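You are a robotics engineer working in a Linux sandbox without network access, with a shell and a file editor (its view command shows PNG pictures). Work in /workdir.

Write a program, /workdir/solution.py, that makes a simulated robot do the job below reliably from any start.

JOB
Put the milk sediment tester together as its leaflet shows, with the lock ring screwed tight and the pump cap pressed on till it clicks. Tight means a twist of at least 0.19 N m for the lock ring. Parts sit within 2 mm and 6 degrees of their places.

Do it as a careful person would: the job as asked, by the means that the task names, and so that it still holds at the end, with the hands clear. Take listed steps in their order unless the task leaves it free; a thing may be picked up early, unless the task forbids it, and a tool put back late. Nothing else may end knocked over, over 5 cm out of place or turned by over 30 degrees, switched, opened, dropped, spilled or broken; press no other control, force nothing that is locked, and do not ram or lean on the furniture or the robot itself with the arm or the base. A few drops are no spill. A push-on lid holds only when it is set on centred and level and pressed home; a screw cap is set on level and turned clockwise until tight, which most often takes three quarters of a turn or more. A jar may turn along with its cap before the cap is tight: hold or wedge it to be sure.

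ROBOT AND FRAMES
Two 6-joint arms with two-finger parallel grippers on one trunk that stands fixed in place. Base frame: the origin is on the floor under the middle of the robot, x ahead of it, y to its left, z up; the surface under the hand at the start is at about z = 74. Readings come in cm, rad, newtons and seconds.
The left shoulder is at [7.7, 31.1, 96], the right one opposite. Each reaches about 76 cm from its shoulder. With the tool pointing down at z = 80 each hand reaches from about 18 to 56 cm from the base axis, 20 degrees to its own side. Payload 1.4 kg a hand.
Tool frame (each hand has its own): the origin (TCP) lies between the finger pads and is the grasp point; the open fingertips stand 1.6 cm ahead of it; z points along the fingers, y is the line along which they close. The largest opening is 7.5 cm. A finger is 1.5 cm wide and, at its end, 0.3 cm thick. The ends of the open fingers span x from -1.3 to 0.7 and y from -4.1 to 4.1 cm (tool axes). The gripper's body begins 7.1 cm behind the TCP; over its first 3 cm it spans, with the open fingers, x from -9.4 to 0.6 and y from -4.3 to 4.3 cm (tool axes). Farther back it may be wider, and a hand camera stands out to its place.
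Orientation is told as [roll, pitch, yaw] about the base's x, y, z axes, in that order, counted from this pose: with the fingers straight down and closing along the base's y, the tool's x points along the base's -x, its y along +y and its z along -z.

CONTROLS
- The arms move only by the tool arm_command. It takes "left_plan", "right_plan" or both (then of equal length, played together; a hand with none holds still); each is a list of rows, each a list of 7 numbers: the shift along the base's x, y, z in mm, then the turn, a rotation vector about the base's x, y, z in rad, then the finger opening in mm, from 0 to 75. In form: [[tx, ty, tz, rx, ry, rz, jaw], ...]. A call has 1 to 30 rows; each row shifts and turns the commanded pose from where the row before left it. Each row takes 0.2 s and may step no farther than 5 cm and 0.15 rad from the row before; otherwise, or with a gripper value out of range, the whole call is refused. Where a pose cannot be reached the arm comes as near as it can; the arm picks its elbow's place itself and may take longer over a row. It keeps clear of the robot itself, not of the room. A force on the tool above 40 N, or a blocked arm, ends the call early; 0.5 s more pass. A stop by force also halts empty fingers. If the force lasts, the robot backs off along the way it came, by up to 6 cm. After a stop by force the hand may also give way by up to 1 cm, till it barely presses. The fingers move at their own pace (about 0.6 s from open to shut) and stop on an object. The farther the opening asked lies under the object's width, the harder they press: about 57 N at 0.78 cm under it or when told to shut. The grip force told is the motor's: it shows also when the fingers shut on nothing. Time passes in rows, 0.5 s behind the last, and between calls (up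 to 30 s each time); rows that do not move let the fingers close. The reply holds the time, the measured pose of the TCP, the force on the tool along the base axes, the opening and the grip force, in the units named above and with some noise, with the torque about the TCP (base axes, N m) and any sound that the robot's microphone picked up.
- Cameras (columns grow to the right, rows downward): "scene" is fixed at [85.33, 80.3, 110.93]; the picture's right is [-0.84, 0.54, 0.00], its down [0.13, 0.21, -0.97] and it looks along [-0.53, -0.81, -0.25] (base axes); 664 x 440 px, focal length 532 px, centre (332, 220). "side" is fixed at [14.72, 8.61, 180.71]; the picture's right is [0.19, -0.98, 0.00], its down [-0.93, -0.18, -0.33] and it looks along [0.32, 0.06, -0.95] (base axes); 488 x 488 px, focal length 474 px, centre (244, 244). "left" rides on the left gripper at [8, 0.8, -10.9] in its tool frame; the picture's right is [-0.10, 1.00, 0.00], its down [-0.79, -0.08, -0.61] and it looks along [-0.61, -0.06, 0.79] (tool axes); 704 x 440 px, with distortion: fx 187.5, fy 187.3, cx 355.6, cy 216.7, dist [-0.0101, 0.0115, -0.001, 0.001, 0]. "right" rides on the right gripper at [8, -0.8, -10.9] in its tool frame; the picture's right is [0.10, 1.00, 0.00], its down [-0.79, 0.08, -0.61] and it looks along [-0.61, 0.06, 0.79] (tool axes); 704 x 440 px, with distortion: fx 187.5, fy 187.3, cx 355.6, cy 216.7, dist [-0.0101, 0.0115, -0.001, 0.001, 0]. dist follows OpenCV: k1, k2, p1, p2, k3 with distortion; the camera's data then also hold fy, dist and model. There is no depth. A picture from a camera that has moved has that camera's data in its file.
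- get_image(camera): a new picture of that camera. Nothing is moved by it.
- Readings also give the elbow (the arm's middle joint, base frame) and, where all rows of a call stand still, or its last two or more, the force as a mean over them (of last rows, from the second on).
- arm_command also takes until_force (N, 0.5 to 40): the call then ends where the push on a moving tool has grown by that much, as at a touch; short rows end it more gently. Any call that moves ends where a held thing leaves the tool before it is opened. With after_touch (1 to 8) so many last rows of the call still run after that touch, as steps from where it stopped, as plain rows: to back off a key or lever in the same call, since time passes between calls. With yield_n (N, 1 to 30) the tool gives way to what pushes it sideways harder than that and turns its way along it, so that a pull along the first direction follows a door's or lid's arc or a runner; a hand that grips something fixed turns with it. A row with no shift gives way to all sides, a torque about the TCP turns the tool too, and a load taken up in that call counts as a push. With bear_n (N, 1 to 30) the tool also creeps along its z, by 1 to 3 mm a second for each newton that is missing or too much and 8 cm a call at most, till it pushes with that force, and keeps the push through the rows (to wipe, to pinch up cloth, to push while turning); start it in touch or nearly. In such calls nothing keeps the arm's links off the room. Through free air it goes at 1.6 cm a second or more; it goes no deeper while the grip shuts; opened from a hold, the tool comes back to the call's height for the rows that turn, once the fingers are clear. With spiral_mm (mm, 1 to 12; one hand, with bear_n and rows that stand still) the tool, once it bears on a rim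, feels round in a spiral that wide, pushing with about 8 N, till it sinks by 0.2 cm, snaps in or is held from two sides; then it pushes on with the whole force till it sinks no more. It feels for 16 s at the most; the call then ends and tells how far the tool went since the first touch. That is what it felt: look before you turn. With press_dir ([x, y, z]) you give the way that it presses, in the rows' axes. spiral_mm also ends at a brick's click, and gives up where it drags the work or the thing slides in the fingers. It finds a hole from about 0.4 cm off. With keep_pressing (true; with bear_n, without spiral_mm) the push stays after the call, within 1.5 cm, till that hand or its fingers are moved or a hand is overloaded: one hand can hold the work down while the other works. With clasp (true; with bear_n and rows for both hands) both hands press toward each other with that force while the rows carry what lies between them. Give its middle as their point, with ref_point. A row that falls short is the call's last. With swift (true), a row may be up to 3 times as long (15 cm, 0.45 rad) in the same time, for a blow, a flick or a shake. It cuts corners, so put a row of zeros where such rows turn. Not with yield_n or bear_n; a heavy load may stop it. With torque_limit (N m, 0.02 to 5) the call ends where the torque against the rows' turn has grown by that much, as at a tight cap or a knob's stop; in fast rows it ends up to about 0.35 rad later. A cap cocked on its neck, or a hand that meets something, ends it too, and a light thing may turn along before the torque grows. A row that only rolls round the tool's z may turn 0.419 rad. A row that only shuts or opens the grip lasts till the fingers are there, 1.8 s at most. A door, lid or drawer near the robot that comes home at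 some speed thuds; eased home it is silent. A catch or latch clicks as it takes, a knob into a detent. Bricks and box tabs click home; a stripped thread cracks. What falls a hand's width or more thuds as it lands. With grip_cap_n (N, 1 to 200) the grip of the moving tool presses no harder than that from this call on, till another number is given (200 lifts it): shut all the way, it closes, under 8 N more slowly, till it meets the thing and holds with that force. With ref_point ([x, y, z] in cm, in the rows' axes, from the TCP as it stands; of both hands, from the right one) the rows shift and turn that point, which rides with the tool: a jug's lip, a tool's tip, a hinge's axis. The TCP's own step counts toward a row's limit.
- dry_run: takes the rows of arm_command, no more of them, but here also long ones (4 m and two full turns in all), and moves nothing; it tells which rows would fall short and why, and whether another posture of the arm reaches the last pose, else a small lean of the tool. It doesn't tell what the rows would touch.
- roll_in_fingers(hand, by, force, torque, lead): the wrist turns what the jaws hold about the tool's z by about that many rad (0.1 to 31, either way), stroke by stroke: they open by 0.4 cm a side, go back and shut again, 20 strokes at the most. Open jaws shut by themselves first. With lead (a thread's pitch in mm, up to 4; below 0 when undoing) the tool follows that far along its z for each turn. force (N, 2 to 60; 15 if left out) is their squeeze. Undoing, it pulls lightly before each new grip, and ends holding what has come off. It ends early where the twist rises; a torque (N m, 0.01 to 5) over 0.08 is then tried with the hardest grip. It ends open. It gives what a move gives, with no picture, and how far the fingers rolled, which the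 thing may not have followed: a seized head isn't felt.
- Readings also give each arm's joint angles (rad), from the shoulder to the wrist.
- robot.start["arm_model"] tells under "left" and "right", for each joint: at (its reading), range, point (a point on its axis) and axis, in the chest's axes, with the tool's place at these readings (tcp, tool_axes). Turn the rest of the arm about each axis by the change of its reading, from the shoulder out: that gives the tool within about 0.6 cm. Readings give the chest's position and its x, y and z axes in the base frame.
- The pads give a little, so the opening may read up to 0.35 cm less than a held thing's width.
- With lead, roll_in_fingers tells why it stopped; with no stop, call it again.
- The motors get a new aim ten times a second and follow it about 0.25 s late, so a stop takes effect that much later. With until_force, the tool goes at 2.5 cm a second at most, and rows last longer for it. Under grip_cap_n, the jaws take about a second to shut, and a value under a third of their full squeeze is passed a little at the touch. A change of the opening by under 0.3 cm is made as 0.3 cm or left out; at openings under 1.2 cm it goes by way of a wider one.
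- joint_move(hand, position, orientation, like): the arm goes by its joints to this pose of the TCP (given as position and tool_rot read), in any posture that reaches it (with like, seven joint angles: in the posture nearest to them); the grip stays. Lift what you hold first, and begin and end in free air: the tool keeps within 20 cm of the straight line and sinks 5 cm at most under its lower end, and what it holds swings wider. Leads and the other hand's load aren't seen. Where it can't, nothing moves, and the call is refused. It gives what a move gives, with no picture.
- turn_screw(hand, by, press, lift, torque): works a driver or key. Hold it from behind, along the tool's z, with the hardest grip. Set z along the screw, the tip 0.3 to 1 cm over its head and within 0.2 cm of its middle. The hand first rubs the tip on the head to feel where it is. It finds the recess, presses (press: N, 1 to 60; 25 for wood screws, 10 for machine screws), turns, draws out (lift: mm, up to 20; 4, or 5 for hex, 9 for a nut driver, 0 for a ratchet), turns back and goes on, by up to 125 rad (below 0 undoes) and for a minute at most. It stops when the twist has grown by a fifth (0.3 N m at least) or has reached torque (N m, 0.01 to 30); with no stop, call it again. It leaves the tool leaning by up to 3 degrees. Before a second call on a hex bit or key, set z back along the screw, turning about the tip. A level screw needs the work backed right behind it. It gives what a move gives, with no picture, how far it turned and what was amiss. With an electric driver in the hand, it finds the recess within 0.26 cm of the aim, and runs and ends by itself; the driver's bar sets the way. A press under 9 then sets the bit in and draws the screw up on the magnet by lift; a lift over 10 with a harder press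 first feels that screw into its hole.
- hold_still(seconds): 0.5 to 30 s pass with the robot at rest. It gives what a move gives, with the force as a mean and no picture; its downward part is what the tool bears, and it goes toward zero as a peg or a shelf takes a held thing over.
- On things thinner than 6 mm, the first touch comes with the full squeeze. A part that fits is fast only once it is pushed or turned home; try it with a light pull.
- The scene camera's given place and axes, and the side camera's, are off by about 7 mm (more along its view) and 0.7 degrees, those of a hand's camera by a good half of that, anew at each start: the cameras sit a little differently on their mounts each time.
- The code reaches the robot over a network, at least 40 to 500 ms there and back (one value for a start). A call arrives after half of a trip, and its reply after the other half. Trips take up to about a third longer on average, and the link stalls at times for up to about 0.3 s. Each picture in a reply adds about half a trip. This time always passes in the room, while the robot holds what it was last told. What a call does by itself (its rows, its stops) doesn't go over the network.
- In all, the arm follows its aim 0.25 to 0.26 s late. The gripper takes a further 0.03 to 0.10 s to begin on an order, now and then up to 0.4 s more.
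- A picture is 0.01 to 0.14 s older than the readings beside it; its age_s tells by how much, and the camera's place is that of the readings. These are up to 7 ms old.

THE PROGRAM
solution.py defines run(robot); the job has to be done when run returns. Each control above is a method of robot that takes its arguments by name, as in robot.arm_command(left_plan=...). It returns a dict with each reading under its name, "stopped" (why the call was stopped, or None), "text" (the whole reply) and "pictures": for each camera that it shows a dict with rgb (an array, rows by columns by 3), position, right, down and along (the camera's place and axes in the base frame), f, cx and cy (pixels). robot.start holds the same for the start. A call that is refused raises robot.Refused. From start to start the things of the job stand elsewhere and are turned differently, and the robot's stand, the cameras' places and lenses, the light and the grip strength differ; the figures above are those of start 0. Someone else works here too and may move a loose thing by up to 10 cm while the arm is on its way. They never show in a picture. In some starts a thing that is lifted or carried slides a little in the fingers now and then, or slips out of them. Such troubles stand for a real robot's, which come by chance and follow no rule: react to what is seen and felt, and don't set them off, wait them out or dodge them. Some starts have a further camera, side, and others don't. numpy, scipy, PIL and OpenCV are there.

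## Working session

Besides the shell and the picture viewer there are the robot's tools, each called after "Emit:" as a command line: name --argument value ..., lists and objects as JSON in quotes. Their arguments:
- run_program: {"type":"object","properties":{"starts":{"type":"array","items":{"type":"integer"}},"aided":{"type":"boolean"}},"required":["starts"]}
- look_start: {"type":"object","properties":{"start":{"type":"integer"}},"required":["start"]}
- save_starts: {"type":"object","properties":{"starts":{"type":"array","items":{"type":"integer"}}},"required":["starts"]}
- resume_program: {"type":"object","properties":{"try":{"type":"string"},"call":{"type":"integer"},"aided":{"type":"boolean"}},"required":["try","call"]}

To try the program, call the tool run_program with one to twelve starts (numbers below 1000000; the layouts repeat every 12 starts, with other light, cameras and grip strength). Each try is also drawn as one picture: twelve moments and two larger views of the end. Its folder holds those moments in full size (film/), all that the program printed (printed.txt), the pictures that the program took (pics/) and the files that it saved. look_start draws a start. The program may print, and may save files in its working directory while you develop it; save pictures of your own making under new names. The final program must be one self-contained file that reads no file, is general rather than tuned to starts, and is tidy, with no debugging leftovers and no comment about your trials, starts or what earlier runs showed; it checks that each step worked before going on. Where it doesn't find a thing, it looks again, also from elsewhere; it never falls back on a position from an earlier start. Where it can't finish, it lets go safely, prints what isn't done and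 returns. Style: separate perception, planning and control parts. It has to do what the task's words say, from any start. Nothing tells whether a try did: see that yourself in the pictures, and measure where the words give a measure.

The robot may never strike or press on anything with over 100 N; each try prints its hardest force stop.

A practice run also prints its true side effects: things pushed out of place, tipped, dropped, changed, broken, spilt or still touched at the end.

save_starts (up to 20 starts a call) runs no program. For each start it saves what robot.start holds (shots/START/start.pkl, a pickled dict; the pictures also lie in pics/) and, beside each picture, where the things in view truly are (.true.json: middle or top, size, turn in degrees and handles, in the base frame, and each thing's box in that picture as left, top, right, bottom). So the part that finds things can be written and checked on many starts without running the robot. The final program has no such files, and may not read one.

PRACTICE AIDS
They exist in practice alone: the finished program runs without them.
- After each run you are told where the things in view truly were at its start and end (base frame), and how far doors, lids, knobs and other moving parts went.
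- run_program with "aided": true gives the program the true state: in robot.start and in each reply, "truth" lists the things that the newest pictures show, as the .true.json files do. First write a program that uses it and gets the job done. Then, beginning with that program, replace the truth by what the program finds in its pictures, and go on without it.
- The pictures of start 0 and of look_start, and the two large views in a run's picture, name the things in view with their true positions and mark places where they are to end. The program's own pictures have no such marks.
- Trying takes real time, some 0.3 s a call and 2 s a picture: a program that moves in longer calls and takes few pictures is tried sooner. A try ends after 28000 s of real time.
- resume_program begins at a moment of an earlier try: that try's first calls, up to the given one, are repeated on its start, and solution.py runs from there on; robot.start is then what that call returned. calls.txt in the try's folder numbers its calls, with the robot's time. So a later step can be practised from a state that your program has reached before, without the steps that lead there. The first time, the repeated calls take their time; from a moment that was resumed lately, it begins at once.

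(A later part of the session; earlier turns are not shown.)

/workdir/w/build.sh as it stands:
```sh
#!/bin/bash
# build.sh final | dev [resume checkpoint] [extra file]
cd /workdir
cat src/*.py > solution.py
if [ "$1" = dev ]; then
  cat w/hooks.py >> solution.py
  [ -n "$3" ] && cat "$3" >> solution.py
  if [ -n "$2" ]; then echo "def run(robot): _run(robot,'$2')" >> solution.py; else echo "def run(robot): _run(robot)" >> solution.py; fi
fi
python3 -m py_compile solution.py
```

```bash
cd /workdir; w/build.sh final; wc solution.py; sed -n 1,520p solution.py
```

```text
  2542  15623 127080 solution.py
"""Assembles the milk sediment tester with a two-armed robot.

Lengths are in cm and angles in rad, in a frame in which the bench top is level at z = BENCH.

  Models      shapes of the parts, the tester's foot and the gripper
  Perception  self-calibration of the arms, finding the parts, measuring their poses
  Planning    kinematics, clearances, choice of grasps and paths
  Control     guarded moves, picking, fitting, screwing, pressing, and the job's sequence
"""
import collections
import copy
import dataclasses
import functools
import itertools

import cv2
import numpy as np
from scipy.sparse.csgraph import dijkstra
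from scipy.spatial import ConvexHull
from scipy.spatial.distance import cdist

BENCH = 74.0
HANDS = ("left", "right")
UP = np.array([0.0, 0.0, 1.0])
TOOL_DOWN = np.diag([-1.0, 1.0, -1.0])
deg = np.radians
norm = np.linalg.norm


def first(pair):
    return pair[0]


def unit(v):
    return v / np.maximum(norm(v, axis=-1, keepdims=True), 1e-12)


def rot(vector):
    return cv2.Rodrigues(np.asarray(vector, float))[0]


def rot_vector(R):
    v = np.array([R[2, 1] - R[1, 2], R[0, 2] - R[2, 0], R[1, 0] - R[0, 1]]) / 2
    s, c = norm(v), (np.trace(R) - 1) / 2
    if c < -0.99:
        return cv2.Rodrigues(R)[0].ravel()
    return v * (np.arctan2(s, c) / s if s > 1e-9 else 1.0)


def rot_between(a, b):
    """The least rotation that takes the unit vector a to b."""
    v = np.cross(a, b)
    if norm(v) < 1e-9:
        return np.eye(3) if a @ b > 0 else rot(np.pi * unit(np.cross(a, [0.3, 1.0, 0.1])))
    return rot(unit(v) * np.arctan2(norm(v), a @ b))


def angle_between(a, b):
    return np.arctan2(norm(np.cross(a, b)), a @ b)


def orthonormal(M):
    u, _, vt = np.linalg.svd(M)
    return u @ vt


def axis_rot(k, angle):
    """The rotation about axis k (0, 1, 2 for x, y, z), for one angle or an array of them."""
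    c, s, i, j = np.cos(angle), np.sin(angle), (k + 1) % 3, (k + 2) % 3
    R = np.zeros(np.shape(angle) + (3, 3))
    R[..., k, k], R[..., i, i], R[..., j, j], R[..., j, i], R[..., i, j] = 1, c, c, s, -s
    return R


def tool_axes(heading, tilt, lean=0.0):
    """Tool axes with the fingers tilted from straight down toward heading, and leaning sideways."""
    return axis_rot(2, heading) @ axis_rot(1, -tilt) @ axis_rot(0, lean) @ TOOL_DOWN


def heading_of(v):
    return np.arctan2(v[..., 1], v[..., 0])


def level(heading):
    """The horizontal unit vector with this heading."""
    return axis_rot(2, heading)[..., 0]


def wrapped(angle):
    return (angle + np.pi) % (2 * np.pi) - np.pi


def combinations(*values):
    """Every combination of the given values, as one flat array for each of them."""
    return [a.ravel() for a in np.meshgrid(*values, indexing="ij")]


def lattice(reach, step, axes=np.eye(3)):
    ticks = np.arange(-round(reach / step), round(reach / step) + 1) * step
    return np.array(combinations(*[ticks] * len(axes))).T @ np.asarray(axes)


def times(R, v):
    return (R @ np.asarray(v, float)[..., None])[..., 0]


class Pose:
    """A rigid transform, or an array of them."""

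    def __init__(self, p=(0, 0, 0), R=np.eye(3)):
        self.p, self.R = np.array(p, float), np.array(R, float)

    def __matmul__(self, other):
        return Pose(self.p + times(self.R, other.p), self.R @ other.R)

    def __getitem__(self, index):
        return Pose(self.p[index], self.R[index])

    @property
    def inverse(self):
        return Pose(-self.p @ self.R, self.R.T)

    @property
    def axis(self):
        return self.R[..., 2]

    def apply(self, X):
        if self.R.ndim == 2:
            return np.asarray(X) @ self.R.T + self.p
        return X @ self.R.swapaxes(1, 2) + self.p[:, None]

    def local(self, X):
        return (np.asarray(X) - self.p) @ self.R

    def shifted(self, shift):
        return Pose(self.p + shift, self.R)

    def turned(self, R, about):
        return Pose(about + times(R, self.p - about), R @ self.R)

    def stepped(self, step):
        return Pose(self.p + step[:3], rot(step[3:]) @ self.R)

    def minus(self, other):
        """The step (shift, rotation vector) that leads from other to this pose."""
        return np.r_[self.p - other.p, rot_vector(self.R @ other.R.T)]


class Failure(Exception):
    """A step that did not work out."""


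class DeadEnd(Exception):
    """A state from which the job can't be finished."""


# ======================================================================================
# Models
# ======================================================================================

STEP, DARK_LINE = 0, 1  # kinds of edges in a picture


def edge_rows(points, tangents, kind=STEP, weight=1.0, label=0):
    """Edge samples as rows of point, tangent, kind, weight and label."""
    n = len(points)
    return np.c_[points, np.broadcast_to(tangents, (n, 3)), np.tile([kind, weight, label], (n, 1))]


def line_edge(a, b, spacing, **how):
    a, b = np.asarray(a, float), np.asarray(b, float)
    n = max(2, int(norm(b - a) / spacing))
    return edge_rows(a + (b - a) * ((np.arange(n) + 0.5) / n)[:, None], unit(b - a), **how)


def circle_edge(centre, u, v, radius, spacing, **how):
    n = int(np.clip(2 * np.pi * radius / spacing, 10, 120))
    t = (np.arange(n) * 2 * np.pi / n)[:, None]
    return edge_rows(centre + radius * (np.cos(t) * u + np.sin(t) * v), np.cos(t) * v - np.sin(t) * u, **how)


def grazing_normals(eye, point, direction, radius):
    """Normals of a cylinder along its two outlines, as seen from the eye."""
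    d = eye - point
    d = d - (d @ direction) * direction
    c = radius / max(norm(d), 1e-9)
    if c >= 1:
        return []
    u = unit(d)
    return [c * u + s * np.sqrt(1 - c * c) * np.cross(direction, u) for s in (1, -1)]


def outside(excess):
    """Signed distance from a box, given how far a point lies beyond each pair of its faces."""
    return norm(excess.clip(min=0), axis=-1) + excess.max(-1).clip(max=0)


class Convex:
    """A convex solid that may hide things from a camera."""

    def __init__(self, corners):
        self.planes = np.unique(ConvexHull(corners).equations.round(6), axis=0)

    def hides(self, X, eye, margin=0.0):
        start = X @ self.planes[:, :3].T + self.planes[:, 3] - margin
        rate = (eye - X) @ self.planes[:, :3].T
        t = -start / np.where(np.abs(rate) < 1e-9, 1e-9, rate)
        enter = np.where(rate < 0, t, 0).max(1).clip(min=0)
        leave = np.where(rate >= 0, t, 1).min(1).clip(max=1)
        return enter < leave


def box_corners(low, high):
    return np.array(list(itertools.product(*zip(low, high))), float)


class Turned:
    """A body of revolution about its z axis, with its foot at z = 0.

    outline: its opaque cross-section as (r, z) corners; circles: (r, z, weight) of its rims;
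    walls: (r, z0, z1, weight) of its outer walls; marks: (r, z) of printed rings; ball: (r, z, half height);
    creases: the share of its weight that a rim keeps where it lies between two visible faces.
    """
    CELL = 0.025

    def __init__(self, outline, circles, walls, marks=(), ball=None, creases=1.0):
        self.outline, self.circles, self.walls = np.array(outline, float), circles, walls
        self.marks, self.ball, self.creases = marks, ball, creases
        self.radius = self.outline[:, 0].max()
        self.height = max(self.outline[:, 1].max(), max(w[2] for w in walls), sum(ball[1:]) if ball else 0)
        self.drums = [w[:3] for w in walls]
        grid = np.zeros((int(self.height / self.CELL) + 6, int(self.radius / self.CELL) + 6), np.uint8)
        cv2.fillPoly(grid, [np.round(self.outline / self.CELL + [0, 2]).astype(np.int32)], 1)
        if ball:
            r, z, half = (round(size / self.CELL) for size in ball)
            cv2.ellipse(grid, (0, z + 2), (r, half), 0, 0, 360, 1, -1)
        self.solid = cv2.erode(grid, np.ones((3, 3), np.uint8)).astype(bool)

    def hides(self, X, eye):
        centre, reach = UP * self.height / 2, np.hypot(self.radius, self.height / 2)
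        ray = unit(eye - X)
        middle = ((centre - X) * ray).sum(1)
        half = np.sqrt((reach ** 2 - ((centre - X) ** 2).sum(1) + middle ** 2).clip(min=0))
        near, far = (middle - half).clip(min=0.06), np.minimum(middle + half, norm(eye - X, axis=1))
        hidden, test = np.zeros(len(X), bool), np.flatnonzero(far > near)
        if len(test):
            t = near[test, None] + (far - near)[test, None] * np.linspace(0, 1, 48) ** 1.5
            P = X[test, None] + t[..., None] * ray[test, None]
            i = np.round(P[..., 2] / self.CELL + 2).astype(int).clip(0, self.solid.shape[0] - 1)
            j = np.round(np.hypot(P[..., 0], P[..., 1]) / self.CELL).astype(int).clip(0, self.solid.shape[1] - 1)
            hidden[test] = self.solid[i, j].any(1)
        return hidden

    def gap(self, X):
        """Distance of points from the body, taken as solid within its walls."""
        r, z = np.hypot(X[..., 0], X[..., 1]), X[..., 2]
        gaps = [outside(np.stack([r - radius, np.maximum(z0 - z, z - z1)], -1)) for radius, z0, z1 in self.drums]
        if self.ball:
            gaps.append(np.hypot(r, (np.abs(z - self.ball[1]) - self.ball[2] + self.ball[0]).clip(min=0)) - self.ball[0])
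        return np.min(gaps, 0)

    def edges(self, eye, spacing):
        ex, ey = np.eye(3)[:2]
        rows = [circle_edge(UP * z, ex, ey, r, spacing, weight=w, label=k) for k, (r, z, w) in enumerate(self.circles)]
        for rim in rows:
            facing = (eye - rim[:, :3]) * (rim[:, :3] - UP * self.height / 2)
            rim[(facing[:, :2].sum(1) > 0) & (facing[:, 2] > 0), 7] *= self.creases
        rows += [circle_edge(UP * z, ex, ey, r, spacing, kind=DARK_LINE, label=20 + k) for k, (r, z) in enumerate(self.marks)]
        for k, (r, z0, z1, w) in enumerate(self.walls):
            rows += [line_edge(r * n + UP * z0, r * n + UP * z1, spacing, weight=w, label=40 + k)
                     for n in grazing_normals(eye, np.zeros(3), UP, r)]
        if self.ball:
            sizes, centre = np.array(self.ball)[[0, 0, 2]], UP * self.ball[1]
            toward = (eye - centre) / sizes
            c, R = min(1 / norm(toward), 0.99), sizes[:, None] * rot_between(UP, unit(toward))
            rows.append(circle_edge(centre + c * R[:, 2], R[:, 0], R[:, 1], np.sqrt(1 - c * c), spacing / sizes[0], label=60))
        rows = np.vstack(rows)
        return rows[~self.hides(rows[:, :3], eye)]


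class Block:
    """A box with rounded edges, standing on z = 0, centred on the z axis."""

    def __init__(self, size, rounding, creases, foot=1.0):
        self.half, self.rounding, self.creases, self.foot = np.array(size) / 2, rounding, creases, foot
        self.centre = UP * size[2] / 2
        inner = self.half - 0.3 * rounding - 0.03
        self.solid = Convex(box_corners(self.centre - inner, self.centre + inner))

    def hides(self, X, eye):
        return self.solid.hides(X, eye)

    def gap(self, X):
        return outside(np.abs(X - self.centre) - self.half)

    def edges(self, eye, spacing):
        rows, core, axes = [], self.half - self.rounding, np.eye(3)
        for k, si, sj in itertools.product(range(3), (1, -1), (1, -1)):
            a, b, along = si * axes[(k + 1) % 3], sj * axes[(k + 2) % 3], axes[k]
            middle = self.centre + (a + b) * core
            normals = [n for n in grazing_normals(eye, middle, along, self.rounding) if n @ a >= 0 and n @ b >= 0]
            weight = self.foot if (a + b)[2] < 0 else 1.0
            label = k + 3 * int((a + b)[2] < 0)
            if not normals and self.creases and min((eye - middle) @ a, (eye - middle) @ b) > 0:
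                normals, weight, label = [unit(a + b)], self.creases, label + 6
            for n in normals:
                point, length = middle + self.rounding * n, core[k] - 0.2
                if length > 0.3:
                    rows.append(line_edge(point - length * along, point + length * along, spacing, weight=weight, label=label))
        return np.vstack(rows) if rows else np.zeros((0, 9))


class Group:
    """Several shapes, each at its own offset."""

    def __init__(self, *members):
        self.members = [(shape, np.array(offset, float)) for shape, offset in members]

    def hides(self, X, eye, but=None):
        hidden = np.zeros(len(X), bool)
        for k, (shape, offset) in enumerate(self.members):
            if k != but:
                hidden |= shape.hides(X - offset, eye - offset)
        return hidden

    def gap(self, X):
        return np.min([shape.gap(X - offset) for shape, offset in self.members], 0)

    def edges(self, eye, spacing):
        parts = []
        for k, (shape, offset) in enumerate(self.members):
            rows = shape.edges(eye - offset, spacing)
            rows[:, :3] += offset
            rows[:, 8] += 100 * k
            parts.append(rows[~self.hides(rows[:, :3], eye, but=k)])
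        return np.vstack(parts)


def tube(inner, outer, height):
    return [(inner, 0), (outer, 0), (outer, height), (inner, height)]


def plain_disc(radius, height, foot, creases):
    return Turned(tube(0, radius, height), [(radius, height, 1), (radius, 0, foot)], [(radius, 0, height, 1)], creases=creases)


# The tester's foot, with x toward the leaflet, and the tray that stands beside it.
NECK_TOP = 7.0
NECK = Turned(tube(1.6, 2.33, 2.4), [(2.34, 2.4, 1), (1.58, 2.4, 1)], [(2.33, 0.2, 2.2, 0.7)])
FOOT = Group((Block((11.87, 13.8, 0.8), 0.1, 0.25, 0.4), (0, 0, 0)),
             (Block((8.2, 8.2, 3.58), 0.6, 0, 0.7), (0, 0, 0.8)),
             (NECK, (0, 0, 4.6)))
DRAIN = np.array([8.5, 0.0, 0.0])  # where the foot's drain tube runs down into the bench
POST = Turned(tube(0, 1.1, 1.6), [(1.1, 0, 0.3), (1.1, 1.56, 0.2)], [(1.1, 0, 1.6, 0.7)])
CUP = Turned(tube(1.5, 2.0, 1.6), [(2.0, 1.6, 0.5), (1.5, 1.6, 0.5)], [(2.0, 0, 1.6, 0.7)])
TRAY = Group((Block((21, 8.05, 0.65), 0.08, 0.5, 0.7), (0, 0, 0.03)),
             (POST, (-7, 0, 0.6)), (POST, (0, 0, 0.6)), (CUP, (7, 0, 0.6)))
TRAY_BESIDE_FOOT = Pose((-2, 14, 0))
FLAT_TOPS = {FOOT: (0.83, 4.41), TRAY: (0.68, 2.2)}  # the heights at which a loose part may lie on them
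LEAFLET_WIDTH = 44

INSERT = Turned([(0.5, 0), (1.55, 0), (1.55, 1.2), (2.25, 1.2), (2.25, 2.3), (1.8, 2.3), (1.8, 1.9), (0.5, 1.9)],
                [(2.24, 2.3, 1), (1.83, 2.27, 0.6), (2.25, 1.2, 1), (1.55, 0.03, 0.7), (0.5, 1.9, 0.5), (0.5, 0, 0.5)],
                [(2.24, 1.2, 2.3, 1), (1.55, 0, 1.2, 1)])
SIEVE = plain_disc(1.73, 1.0, 0.6, 1)
SEAL = Turned(tube(1.8, 2.25, 1.4), [(2.24, 1.36, 1), (1.8, 1.38, 0.7), (2.24, 0.04, 1), (1.8, 0.04, 1)], [(2.25, 0, 1.4, 1)])
PAD = plain_disc(1.675, 0.4, 1, 0.3)
BARREL = Turned([(1.3, 0), (1.65, 0), (1.65, 0.4), (2.25, 0.4), (2.25, 0.8), (1.3, 0.8)],
                [(2.23, 0.8, 1), (1.31, 0.82, 0.8), (2.24, 0.4, 0.7), (1.65, 0, 0.4), (1.85, 10, 0.7)],
                [(2.25, 0.4, 0.8, 1), (1.87, 1.0, 10, 0.6), (1.65, 0, 0.4, 0.3)],
                marks=[(1.88, 4 + 1.5 * k) for k in range(4)])
LOCK = Turned([(2.4, 0), (2.88, 0), (2.88, 4.5), (1.96, 4.5), (1.96, 4.0), (2.4, 4.0)],
              [(2.85, 4.5, 1), (1.95, 4.5, 1), (2.88, 0.03, 1), (2.42, 0, 0.5)], [(2.89, 0, 4.3, 1)], marks=[(2.87, 4.0)])
CAP = Turned([(1.95, 0), (2.37, 0), (2.37, 1.9), (0.8, 1.9), (0.8, 3.5), (0, 3.5), (0, 1.2), (1.95, 1.2)],
             [(2.37, 0, 1), (2.37, 1.9, 0.8), (1.97, 0, 0.3)], [(2.37, 0, 1.9, 1)], ball=(2.45, 5.39, 2.73))
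COLLAR = plain_disc(2.37, 1.9, 1, 1)  # the black part of the cap


@dataclasses.dataclass
class Grip:
    """How a part is held."""
    width: float
    force: float  # N
    depth: float  # of the part's axis in the fingers
    low: float  # how far down on the part the fingertips reach
    angle: float  # the best one between the fingers and the part's axis, in degrees
    low_inverted: float = None  # like low, for a part that may come to stand on its head


@dataclasses.dataclass
class Gate:
    """A narrow place on a part's way down: own (a height on the part) passes height on its mate, and depth more."""
    mate: object
    height: float
    depth: float
    play: float = 0.07
    own: float = 0.0


def beads(*knots):
    """Overlapping spheres (x, y, z, r) along a line through the given ones."""
    rows = [np.array(knots[0], float)[None]]
    for a, b in zip(np.array(knots, float), np.array(knots[1:], float)):
        n = int(np.ceil(norm(b[:3] - a[:3]) / (0.35 + 0.6 * (a[3] + b[3]))))
        rows.append(np.linspace(a, b, n + 1)[1:])
    return np.vstack(rows)


class Gripper:
    """The hand at one opening, in its tool frame."""
    CORNER = np.array([0.6, 0.0, 1.6])  # of a fingertip, on the side of the camera
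    TIP = np.array([0.55, 0.0, 1.75])  # where the shut fingers touch
    REACH = np.array([(0.92, 0, 1.68), (-0.9, 0, 1.68)])  # the fingertips' corners, with a margin
    GRASP = np.array([(0, 0, 1, 1.6), (1, 0, 0, 0.6), (-0.77, 0, 0.64, 1.52), (0, 1, 0, 0.4), (0, -1, 0, 0.4)])  # planes round where they pinch
    OUTLINE = ([(0.6, 0.29, 1.5), (0.6, 0.51, 0.3), (0.6, 0.67, -0.7), (0.6, 1.0, -1.7), (0.6, 2.22, -4.6)],
               [(-0.6, 0.02, 1.5), (-1.23, 0.01, 0.8), (-1.98, 0.03, 0), (-4.68, 0.21, -3)],
               [(0.6, 0.06, 1.6), (0.6, 0.18, 1.6)])  # of a finger: its outer edge, its inner edge and its tip
    FINGER = np.vstack([beads((0.48, 0, 1.6, 0.12), (0.3, 0, -0.7, 0.3), (-0.6, 0, -5.6, 1.2), (-8.2, 0, -5.9, 1.2)),
                        beads((0, 0, 1.6, 0.12), (-0.6, 0, 1.6, 0.12), (-2.4, 0, -0.8, 0.3), (-5.6, 0, -4.2, 0.8)),
                        beads((-0.8, 0, 0, 0.25), (-3.0, 0, -4.0, 0.9))])
    BODY = np.vstack([*(beads((-0.9, y, -8.3, 1.5), (-7.9, y, -8.3, 1.5)) for y in (-3, 0, 3)),
                      beads((-4.4, 0, -12, 3), (-4.4, 0, -17, 3)),
                      beads((0, 0, -12, 0.7), (7, 0, -12, 0.7)), [(8.7, 0, -11.8, 1.7)]])

    def __init__(self, opening):
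        self.half = h = opening / 2
        tip = box_corners((-0.65, 0, 1.55), (0.6, 0.28, 1.6))
        neck = box_corners((-2.7, 0.05, -0.75), (0.6, 0.68, -0.7))
        root = [(-5.5, 0.2, -3.7), *box_corners((-9.2, 0.2, -7), (0.6, 2.5, -5.2))]
        self.pieces = [Convex((np.array(piece) + (0, h, 0)) * (1, side, 1)) for piece in ([*tip, *neck], [*neck, *root]) for side in (1, -1)]
        self.pieces += [Convex(box_corners((-9.4, -4.6, -9.5), (0.7, 4.6, -5.7))), Convex(box_corners((-7.3, -3, -22), (-1.5, 3, -9)))]
        finger = self.FINGER + np.outer(h + self.FINGER[:, 3], (0, 1, 0, 0))
        self.spheres = np.vstack([finger, finger * (1, -1, 1, 1), self.BODY])
        self.spheres[:, 3] += np.minimum(0.07 * norm(self.spheres[:, [0, 2]] - (0, 1.6), axis=1), 0.8)

    def hides(self, X, eye, margin=0.1):
        return np.any([piece.hides(X, eye, margin) for piece in self.pieces], 0)

    def edges(self, eye, spacing):
        """The fingers' outline as the hand's own camera sees it."""
        lines = [(np.array(line) + (0, self.half, 0)) * (1, side, 1) for line in self.OUTLINE for side in (1, -1)]
        return np.vstack([line_edge(a, b, spacing) for line in lines for a, b in zip(line, line[1:])])


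class Arm:
    """Kinematics of one arm: a swivel, three parallel hinges, a sideways hinge and a roll."""
    STIFFNESS = np.array([80, 80, 80, 10, 10, 10.0])  # N m per rad

    def __init__(self, model, chest):
        used = [0, 1, 3, 4, 5, 6]
        at, point = np.array(model["at"])[used], np.array(model["point"])[used] + chest
        self.limits = np.array(model["range"])[used]
        self.base = point[0] * (1, 1, 0)
        tool = Pose(np.array(model["tcp"]) + chest, orthonormal(np.array(model["tool_axes"]).T))
        wrist = point[5] + ((point[4] - point[5]) @ tool.axis) * tool.axis
        self.wrist_in_tool = tool.local(wrist)
        chain = np.array([((p - self.base) @ level(heading_of(wrist - self.base)), p[2]) for p in (*point[1:4], wrist)])
        self.shoulder, links = chain[0], np.diff(chain, axis=0)
        self.lengths = norm(links, axis=1)
        self.slants = wrapped(np.arctan2(*links.T) - np.cumsum(at[1:4]))

    def joint_points(self, q):
        """Shoulder, elbow, the wrist's hinge and the wrist's middle."""
        angles = np.cumsum(q[..., 1:4], -1) + self.slants
        links = self.lengths[:, None] * np.stack([np.sin(angles), np.cos(angles)], -1)
        chain = self.shoulder + np.concatenate([0 * links[..., :1, :], np.cumsum(links, -2)], -2)
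        return self.base + chain[..., :1] * level(q[..., :1]) + chain[..., 1:] * UP

    def hinge_axes(self, q):
        return axis_rot(2, q[..., 0]) @ axis_rot(1, q[..., 1:4].sum(-1) - np.pi)

    def forward(self, q):
        R = self.hinge_axes(q) @ axis_rot(0, np.pi / 2 - q[..., 4]) @ axis_rot(2, -q[..., 5]) @ TOOL_DOWN
        return Pose(self.joint_points(q)[..., 3, :] - times(R, self.wrist_in_tool), R)

    def inverse(self, pose):
        """Joint angles for the pose, with the elbow up; out of reach they have the arm stretched."""
        wrist = pose.p + times(pose.R, self.wrist_in_tool) - self.base
        swivel = heading_of(wrist)
        M = axis_rot(2, -swivel) @ pose.R @ TOOL_DOWN
        pitch = np.arctan2(M[..., 0, 2], M[..., 2, 2]) + np.pi
        upper, fore, last = self.lengths
        r = np.hypot(wrist[..., 0], wrist[..., 1]) - self.shoulder[0] - last * np.sin(pitch + self.slants[2])
        z = wrist[..., 2] - self.shoulder[1] - last * np.cos(pitch + self.slants[2])
        bend = np.arccos(((r * r + z * z - upper ** 2 - fore ** 2) / (2 * upper * fore)).clip(-1, 1))
        lift = np.arctan2(r, z) - np.arctan2(fore * np.sin(bend), upper + fore * np.cos(bend))
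        second, third = lift - self.slants[0], lift + bend - self.slants[1]
        return np.stack([swivel, second, third - second, pitch - third,
                         np.pi / 2 + np.arcsin(M[..., 1, 2].clip(-1, 1)), -np.arctan2(M[..., 1, 0], M[..., 1, 1])], -1)

    def leeway(self, q):
        """How far the joints are from their nearest limit; the elbow must stay well bent."""
        to_limits = np.minimum(q - self.limits[:, 0], self.limits[:, 1] - q).min(-1)
        return np.minimum(to_limits, 0.5 * (q[..., 2] - deg(28)))

    def axes(self, q):
        """The joints' axes and a point on each."""
        hinge, points = self.hinge_axes(q), self.joint_points(q)
        axes = np.stack([UP + 0 * hinge[..., 0], *[hinge[..., 1]] * 3, -hinge[..., 0], self.forward(q).axis], -2)
        return axes, np.concatenate([self.base + 0 * points[..., :1, :], points, points[..., 3:, :]], -2)

    def jacobian(self, q, point):
        axes, through = self.axes(q)
        return np.vstack([np.cross(axes, point - through).T, axes.T])

    def weight_torques(self, q):
        """Roughly what the arm's own weight asks of each joint, in N m."""
        (axes, at), tool = self.axes(q), self.forward(q)
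        masses = [(1.0, at[..., 1:3, :].mean(-2), 1), (1.0, at[..., 2:4, :].mean(-2), 2), (0.4, at[..., 3, :], 2),
                  (0.4, at[..., 4, :], 4), (0.7, tool.p + times(tool.R, (-4, 0, -10)), 5)]
        return sum(0.098 * mass * (np.cross(UP, middle[..., None, :] - at) * axes).sum(-1) * (np.arange(6) <= last)
                   for mass, middle, last in masses)

    def link_spheres(self, q):
        """Spheres round the forearm and the wrist's motors: their middles and radii."""
        _, elbow, hinge, wrist = np.moveaxis(self.joint_points(q), -2, 0)
        outward = self.hinge_axes(q)[..., 0]
        middles = [elbow + t * (hinge - elbow) for t in (0, 0.25, 0.5, 0.75, 1)] + [wrist + 3 * outward, wrist + 6 * outward]
        return np.stack(middles, -2), np.array([6, 6, 6, 6, 5.5, 4.2, 4.2])
```

```bash
cd /workdir; sed -n 520,940p solution.py
```

```text
# ======================================================================================
# Perception: pictures and the fitting of shapes to their edges
# ======================================================================================

class Estimate:
    """A pose to be refined, with what was believed of it before."""
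    size = 6

    def __init__(self, pose):
        self.pose, self.prior, self.information = pose, None, None

    def believe(self, shift, turn, axes=np.eye(3), pose=None):
        """Take pose (else the present one) as a prior, with these deviations along and about the axes."""
        frame = np.kron(np.eye(2), axes)
        self.prior = pose or self.pose
        self.information = frame * np.r_[np.broadcast_to(shift, 3), np.broadcast_to(turn, 3)] ** -2.0 @ frame.T
        return self

    def error(self):
        return self.pose.minus(self.prior)

    def step(self, delta):
        self.pose = self.pose.stepped(delta)


class Body(Estimate):
    def __init__(self, shape, pose):
        super().__init__(pose)
        self.shape = shape

    def hides(self, X, eye):
        return self.shape.hides(self.pose.local(X), self.pose.local(eye))

    def gap(self, X):
        return self.shape.gap(self.pose.local(X))


class View(Estimate):
    """A picture with the pose of its camera (x right, y down, z along)."""
    blockers = ()

    def __init__(self, picture):
        axes = orthonormal(np.array([picture["right"], picture["down"], picture["along"]], float).T)
        super().__init__(Pose(picture["position"], axes))
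        self.rgb = np.ascontiguousarray(picture["rgb"], np.uint8)
        self.focal = np.array([picture["f"], picture.get("fy", picture["f"])], float)
        self.centre = np.array([picture["cx"], picture["cy"]], float)
        self.dist = np.array(picture.get("dist", np.zeros(5)), float)

    def image(self):
        return self.rgb.astype(np.float32)

    def field(self):
        return np.dstack([edge_field(self.image), line_field(self.image)])

    def bench_colour(self):
        X = lattice(1, 0.05, [(14, 0, 0), (0, 36, 0)]) + (47, -4, BENCH)
        colours = self.sample(self.project(X[self.sees(X)]), method=cv2.INTER_LINEAR) if self.sees(X).any() else self.image[0]
        green = colours[:, 1] > 1.05 * np.maximum(colours[:, 0], colours[:, 2])
        return np.median(colours[green] if green.sum() > 20 else colours, 0) + 1

    def project(self, X):
        P = self.pose.local(X)
        z = np.maximum(P[..., 2], 0.05)
        x, y = P[..., 0] / z, P[..., 1] / z
        k1, k2, p1, p2, k3 = self.dist
        r2 = np.minimum(x * x + y * y, 5.0)
        k = 1 + r2 * (k1 + r2 * (k2 + r2 * k3))
        u = x * k + 2 * p1 * x * y + p2 * (r2 + 2 * x * x)
        v = y * k + 2 * p2 * x * y + p1 * (r2 + 2 * y * y)
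        return np.stack([u, v], -1) * self.focal + self.centre

    def normalised(self, pixels):
        K = np.array([[self.focal[0], 0, self.centre[0]], [0, self.focal[1], self.centre[1]], [0, 0, 1]])
        points = np.asarray(pixels, float).reshape(-1, 1, 2)
        return cv2.undistortPointsIter(points, K, self.dist, None, None, (3, 30, 1e-9)).reshape(-1, 2)

    def frames(self, X, border=4):
        uv, (rows, columns) = self.project(X), self.rgb.shape[:2]
        inside = (uv > border).all(-1) & (uv < [columns - 1 - border, rows - 1 - border]).all(-1)
        return inside & (self.pose.local(X)[..., 2] > 1.0)

    def sees(self, X, scene=()):
        """Which points lie in the picture and are hidden neither by a hand nor by the scene."""
        seen = self.frames(X)
        for thing in [*self.blockers, *scene]:
            if seen.any():
                seen[seen] = ~thing.hides(X[seen], self.pose.p)
        return seen

    def pixel_size(self, X):
        return max(self.pose.local(X)[2], 0.4 * norm(X - self.pose.p)) / self.focal[0]

    def sample(self, uv, image=None, method=cv2.INTER_CUBIC):
        image = self.image if image is None else image
        flat = uv.reshape(-1, 2).clip(-99, 9999).astype(np.float32)
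        grid = np.r_[flat, np.zeros((-len(flat) % 256, 2), np.float32)].reshape(-1, 256, 2)
        values = cv2.remap(image, grid, None, method, borderMode=cv2.BORDER_REPLICATE)
        return values.reshape(grid.shape[0] * 256, -1)[:len(flat)].reshape(*uv.shape[:-1], -1)


def edge_field(image, blur=0.9, faint=0.16):
    """Per pixel the direction of the edge as (cos 2a, sin 2a), fading to zero where there is none."""
    smooth = cv2.GaussianBlur(np.sqrt(image.clip(min=0) + 10), (0, 0), blur)
    gx, gy = cv2.Sobel(smooth, -1, 1, 0, scale=0.125), cv2.Sobel(smooth, -1, 0, 1, scale=0.125)
    xx, yy, xy = (gx * gx).sum(2), (gy * gy).sum(2), (gx * gy).sum(2)
    energy = xx + yy + 1e-9
    gain = 1 / (energy + faint * np.sqrt(energy) + faint ** 2 / 2)
    return np.dstack([(xx - yy) * gain, 2 * xy * gain])


def line_field(image, blur=0.8, faint=0.04):
    """The same for thin dark lines."""
    smooth = cv2.GaussianBlur(np.sqrt(image.mean(2) + 10), (0, 0), blur)
    xx, yy, xy = (cv2.Sobel(smooth, -1, *order, scale=0.25) for order in ((2, 0), (0, 2), (1, 1)))
    strength = np.hypot(xx - yy, 2 * xy)
    gain = (xx + yy > 0) * strength / (strength ** 2 + faint ** 2)
    return np.dstack([(xx - yy) * gain, 2 * xy * gain])


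class Outline:
    """The edges of a body that a view should show."""

    def __init__(self, view, body, scene=(), spacing=2.0):
        eye = body.pose.local(view.pose.p)
        rows = body.shape.edges(eye, spacing * view.pixel_size(body.pose.p))
        if len(rows):
            rows = rows[view.sees(body.pose.apply(rows[:, :3]), [b for b in scene if b is not body])]
        self.view, self.body = view, body
        self.points, self.tangents, self.kind, self.weight, self.label = rows[:, :3], rows[:, 3:6], *rows[:, 6:].T

    def place(self):
        """The samples in the world, their pixels and their normals in the picture."""
        X = self.body.pose.apply(self.points)
        uv = self.view.project(X)
        t = unit(self.view.project(X + 0.01 * self.tangents @ self.body.pose.R.T) - uv)
        return X, uv, np.c_[t[:, 1], -t[:, 0]]

    def support(self, shifts=None):
        """Sum of the picture's agreement with the samples, for each shift of the body, and its most."""
        shifts = np.zeros((1, 3)) if shifts is None else shifts
        if not len(self.points):
            return np.zeros(len(shifts)), 0.0
        X, _, n = self.place()
        field = self.view.sample(self.view.project(X + shifts[:, None]), self.view.field, cv2.INTER_LINEAR)
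        wanted = np.c_[n[:, 0] ** 2 - n[:, 1] ** 2, 2 * n[:, 0] * n[:, 1]] * self.weight[:, None]
        wanted = np.hstack([wanted * (self.kind == kind)[:, None] for kind in (STEP, DARK_LINE)])
        return field.reshape(len(shifts), -1) @ wanted.ravel().astype(np.float32), self.weight.sum()

    def cede(self, rival):
        """Give up the samples that fall on the edges of another outline."""
        if len(self.points) and len(rival.points):
            (_, uv, n), (_, rival_uv, rival_n) = self.place(), rival.place()
            across = n @ rival_uv.T - (n * uv).sum(1)[:, None]
            self.weight = self.weight * ~((cdist(uv, rival_uv) < 2.5) & (np.abs(across) < 1.1) & (np.abs(n @ rival_n.T) > 0.95)).any(1)

    def search(self, reach):
        """Look across each sample, up to reach pixels, for the picture's edge."""
        _, uv, n = self.place()
        s = np.arange(-reach - 3.0, reach + 3.01, 0.5)
        along = np.c_[-n[:, 1], n[:, 0]]
        pixels = uv[:, None, None] + s[:, None, None] * n[:, None, None] + np.array([-1, 0, 1])[:, None] * along[:, None, None]
        profile = self.view.sample(pixels).mean(2)
        x = np.arange(-4, 5) * 0.5
        bell = np.exp(-x * x / (2 * 0.65 ** 2))
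        slope = x * bell / (x * x * bell).sum()
        trough = (x * x - (x * x * bell).sum() / bell.sum()) * bell
        windows = np.lib.stride_tricks.sliding_window_view(profile, 9, axis=1)
        response = np.where(self.kind[:, None] == DARK_LINE,
                            (windows.mean(2) @ (4 * trough / np.abs(trough).sum())).clip(min=0),
                            norm(windows @ slope, axis=2))
        s, before, here, after = s[5:-5], response[:, :-2], response[:, 1:-1], response[:, 2:]
        peak = (here >= before) & (here > after)
        merit = peak * np.sqrt(here) * np.exp(-0.5 * (s / (0.6 * reach + 0.3)) ** 2)
        i, k = np.arange(len(uv)), merit.argmax(1)
        bend = np.minimum(before[i, k] - 2 * here[i, k] + after[i, k], -1e-6)
        offset = s[k] + 0.25 * ((before[i, k] - after[i, k]) / bend).clip(-1, 1)
        strength = here[i, k] * peak[i, k]
        self.found = uv + offset[:, None] * n
        self.trust = self.weight * strength ** 2 / (strength ** 2 + 9.0 ** 2)
        self.scale = 0.3 * reach + 0.05

    def misses(self):
        _, uv, n = self.place()
        return ((self.found - uv) * n).sum(1)

    def linearise(self):
        X, uv, n = self.place()
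        miss = ((self.found - uv) * n).sum(1)
        a = np.stack([((self.view.project(X + 0.01 * e) - uv) * n).sum(1) for e in np.eye(3)], 1) / 0.01
        w = np.sqrt(self.trust / (1 + (miss / self.scale) ** 2) ** 2) / 0.6
        J = np.c_[a, np.cross(X - self.body.pose.p, a), -a, -np.cross(X - self.view.pose.p, a)] * w[:, None]
        return [self.body, self.view], J.T @ J, -J.T @ (miss * w)


def solve_step(free, factors):
    """One Gauss-Newton step on the free estimates; gives the covariance of each."""
    ends = np.cumsum([e.size for e in free])
    span = {id(e): np.arange(end - e.size, end) for e, end in zip(free, ends)}
    H, g = 1e-4 * np.eye(ends[-1]), np.zeros(ends[-1])
    for e in free:
        if e.information is not None:
            H[np.ix_(span[id(e)], span[id(e)])] += e.information
            g[span[id(e)]] += e.information @ e.error()
    for factor in factors:
        members, Hf, gf = factor.linearise()
        index = np.concatenate([span.get(id(e), np.full(e.size, -1)) for e in members])
        own = np.flatnonzero(index >= 0)
        H[np.ix_(index[own], index[own])] += Hf[np.ix_(own, own)]
        g[index[own]] += gf[own]
    covariance = np.linalg.inv(H)
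    delta = -covariance @ g
    for e in free:
        e.step(delta[span[id(e)]])
        e.covariance = covariance[np.ix_(span[id(e)], span[id(e)])]


def fit(views, bodies, free, reaches=(3, 2, 1.5), scene=(), factors=()):
    """Move the free views and bodies until the bodies' edges lie on those in the pictures."""
    scene = [*bodies, *(b for b in scene if b not in bodies)]
    outlines = []
    for k, reach in enumerate(reaches):
        if k == 0 or reaches[k - 1] > 2:
            outlines = [Outline(v, b, scene) for v in views for b in bodies]
            outlines = [o for o in outlines if len(o.points) > 3]
        for outline in outlines:
            outline.search(reach)
        for _ in range(3):
            solve_step(free, [*outlines, *factors])
    return outlines


def agreement(views, body, scene=(), shifts=None):
    """How well the pictures bear out a body's edges (about 0 to 0.8), and on how many samples."""
    results = [Outline(v, body, scene, 3.0).support(shifts) for v in views]
    count = sum(r[1] for r in results)
    score = sum(r[0] for r in results) / (count + 5.0)
    return (score[0] if shifts is None else score), count


# ======================================================================================
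# Perception: landmarks, and the calibration of the arms by them
# ======================================================================================

class ArmErrors(Estimate):
    """How an arm truly stands, given its readings: offsets of the joints, the tool and the base, and sag."""
    size = 20
    USUAL = np.r_[np.zeros(6), 0.0007, 0.0002, 0.006, np.zeros(11)]
    SPREAD = np.r_[0.008, 0.006, 0.006, 0.05, 0.03, 0.05, 0.0005, 0.0006, 0.003, 0.004, 0.002, [0.08] * 3, [0.004] * 3, [0.25] * 3]
    PLAY = np.array([0.001, 0.0007, 0.0007, 0.001, 0.0012, 0.0012])  # what no calibration explains

    def __init__(self, arm, mount):
        self.arm, self.mount = arm, mount
        self.values = self.prior = self.USUAL
        self.information = np.diag(self.SPREAD ** -2.0)
        self.last_joints = self.last_play = np.zeros(6)
        home = Pose(arm.base + (25, 0, 96), TOOL_DOWN)  # here the readings are about right whatever the offsets
        self.base_shift = np.c_[-arm.jacobian(arm.inverse(home), home.p)[:3], np.zeros((3, 11)), np.eye(3)]

    def error(self):
        return self.values - self.prior

    def step(self, delta):
        self.values = self.values + delta

    @property
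    def tool_offset(self):
        return Pose(self.values[11:14], rot(self.values[14:17]))

    def bend(self, q, with_play=True):
        nearness = np.exp(-0.5 * (norm(q - self.last_joints, axis=-1, keepdims=True) / 0.3) ** 2) if with_play else 0
        return self.values[:6] + np.r_[0, self.values[6:11]] * self.arm.weight_torques(q) + nearness * self.last_play

    def tool(self, q, with_play=True):
        """The true pose of the tool at these joint readings."""
        return self.arm.forward(q + self.bend(q, with_play)).shifted(self.base_shift @ self.values) @ self.tool_offset

    def readings_for(self, pose):
        q = self.arm.inverse((pose @ self.tool_offset.inverse).shifted(-self.base_shift @ self.values))
        return q - self.bend(q - self.bend(q - self.values[:6]))

    def keep(self):
        """Make the present estimate the prior of the next."""
        self.prior, self.information = self.values, np.linalg.inv(self.covariance)

    def note_play(self, view):
        """Remember by how much a picture found the hand off its calibrated pose."""
        tool = view.pose @ self.mount.inverse
        J = self.arm.jacobian(view.joints, tool.p) * np.repeat([1, 15], 3)[:, None]
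        miss = tool.minus(self.tool(view.joints, False)) * np.repeat([1, 15], 3)
        self.last_joints, self.last_play = view.joints, np.linalg.solve(J.T @ J + 4 * np.eye(6), J.T @ miss)


class HandView(View):
    """A picture from a hand's camera, posed by the arm's readings. It ties the camera to the arm."""

    def __init__(self, picture, errors, joints, gripper, others):
        super().__init__(picture)
        self.errors, self.joints, self.gripper, self.others = errors, joints, gripper, others
        self.pose = errors.tool(joints) @ errors.mount

    def features(self):
        return features(self)

    @property
    def tool(self):
        return self.pose @ self.errors.mount.inverse

    @property
    def blockers(self):
        return [Body(self.gripper, self.tool), *self.others]

    def linearise(self):
        errors, q = self.errors, self.joints
        tool = errors.tool(q, False)
        camera = tool @ errors.mount
        Jq = errors.arm.jacobian(q + errors.values[:6], camera.p - errors.base_shift @ errors.values)
        Jt = np.block([[tool.R, np.cross(tool.R.T, camera.p - tool.p).T], [np.zeros((3, 3)), tool.R]])
        J = np.c_[np.eye(6), -Jq, -(Jq * errors.arm.weight_torques(q))[:, 1:], -Jt, np.zeros((6, 3))]
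        J[:3, 6:] -= errors.base_shift
        W = np.linalg.inv((Jq * errors.PLAY ** 2) @ Jq.T + np.diag(np.repeat([0.025, 0.0006], 3) ** 2))
        miss = self.pose.minus(camera)
        W = W / np.sqrt(1 + miss @ W @ miss / 40)
        return [self, errors], J.T @ W @ J, J.T @ W @ miss


def camera_mount(shots):
    """The camera's pose in the tool frame, from where it sees the fingers. shots: (picture, tool, opening)."""
    views, fingers = [View(picture) for picture, _, _ in shots], Body(None, Pose()).believe(0.4, 0.005)
    shifts = lattice(1.2, 0.15)
    merit = -0.02 * (shifts ** 2).sum(1)
    for view, (_, tool, opening) in zip(views, shots):
        view.pose, fingers.shape = tool.inverse @ view.pose, Gripper(opening)
        merit += agreement([view], fingers, shifts=shifts)[0] / len(shots)
    fingers.pose = Pose(shifts[merit.argmax()])
    for reach in (3, 2, 1.5):
        outlines = []
        for view, (_, _, opening) in zip(views, shots):
            fingers.shape = Gripper(opening)
            outlines.append(Outline(view, fingers))
            outlines[-1].search(reach)
        for _ in range(3):
            solve_step([fingers], outlines)
    return fingers.pose.inverse @ views[0].pose


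def features(view, scale=300.0):
    """Rays and descriptors of the picture's distinctive spots, leaving out those on the hands.

    The wide picture is first mapped stereographically, so that a spot looks alike all over it.
    """
    def rays_at(pixels):
        a = (pixels - (400, 310)) / (2 * scale)
        r2 = (a * a).sum(-1, keepdims=True)
        return np.concatenate([2 * a, 1 - r2], -1) / (1 + r2)

    X = view.pose.apply(60 * rays_at(np.stack(np.meshgrid(np.arange(800), np.arange(620)), -1).reshape(-1, 2)))
    grey = view.sample(view.project(X), cv2.cvtColor(view.rgb, cv2.COLOR_RGB2GRAY)).reshape(620, 800)
    keys, descriptors = cv2.SIFT_create(2500, contrastThreshold=0.012).detectAndCompute(grey, None)
    if not keys:
        return np.zeros((0, 3)), np.zeros((0, 128), np.float32)
    rays = rays_at(np.array([k.pt for k in keys]) - 0.25)
    X = view.pose.apply(60 * rays)
    free = view.frames(X, 8) & ~np.any([b.shape.hides(b.pose.local(X), b.pose.local(view.pose.p), 0.6) for b in view.blockers], 0)
    return rays[free], np.sqrt(descriptors / descriptors.sum(1, keepdims=True))[free]


class Matches:
    """Spots of the room that two views share: the rays to each must lie in one plane with both cameras."""
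    NOISE = 0.0025  # rad

    def __init__(self, first, second, tolerance):
        self.views, self.tolerance = [first, second], tolerance
        (a, one), (b, other) = first.features, second.features
        self.rays = a[:0], b[:0]
        if min(len(a), len(b)) < 20 or norm(first.pose.p - second.pose.p) < 2:
            return
        alike = one @ other.T
        best, (next_best, top) = alike.argmax(1), np.partition(alike, -2, axis=1)[:, -2:].T
        own = np.flatnonzero((1 - top < 0.62 * (1 - next_best)) & (alike.argmax(0)[best] == np.arange(len(best))))
        self.rays = a[own], b[best[own]]
        self.select(np.abs(self.misses()[0]) < tolerance)
        if len(self) >= 12 and tolerance > 0.03:
            _, good = cv2.findEssentialMat(*[r[:, :2] / r[:, 2:] for r in self.rays], np.eye(3), cv2.USAC_MAGSAC, 0.999, 0.006)
            self.select(np.zeros(len(self), bool) if good is None else good.ravel() > 0)

    def __len__(self):
        return len(self.rays[0])

    def select(self, which):
        self.rays = self.rays[0][which], self.rays[1][which]

    def misses(self):
        """Angles by which the rays miss each other, and their derivatives by both cameras' poses."""
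        a, b = (rays @ view.pose.R.T for rays, view in zip(self.rays, self.views))
        baseline = self.views[1].pose.p - self.views[0].pose.p
        t = unit(baseline)
        ta, tb, ab = np.cross(t, a), np.cross(t, b), np.cross(a, b)
        spread = np.sqrt((ta * ta + tb * tb).sum(1) + 0.01)
        by_shift = (ab - np.outer(ab @ t, t)) / norm(baseline)
        return ab @ t / spread, np.c_[-by_shift, np.cross(tb, a), by_shift, np.cross(b, ta)] / spread[:, None]

    def points(self):
        """Where the spots are, as far as their rays cross clearly."""
        a, b = (rays @ view.pose.R.T for rays, view in zip(self.rays, self.views))
        across = np.cross(a, b)
        depth = (np.cross(self.views[1].pose.p - self.views[0].pose.p, b) * across).sum(1) / ((across ** 2).sum(1) + 1e-9)
        return (self.views[0].pose.p + depth[:, None] * a)[(norm(across, axis=1) > 0.08) & (np.abs(self.misses()[0]) < 0.004)]

    def linearise(self):
        miss, J = self.misses()
        scale = max(2.5 * np.median(np.abs(miss)), 0.002)
        w = 1 / (1 + (miss / scale) ** 2) ** 2 / (self.NOISE ** 2 + scale ** 2 / 8)
        return self.views, (J.T * w) @ J, (J.T * w) @ miss
```

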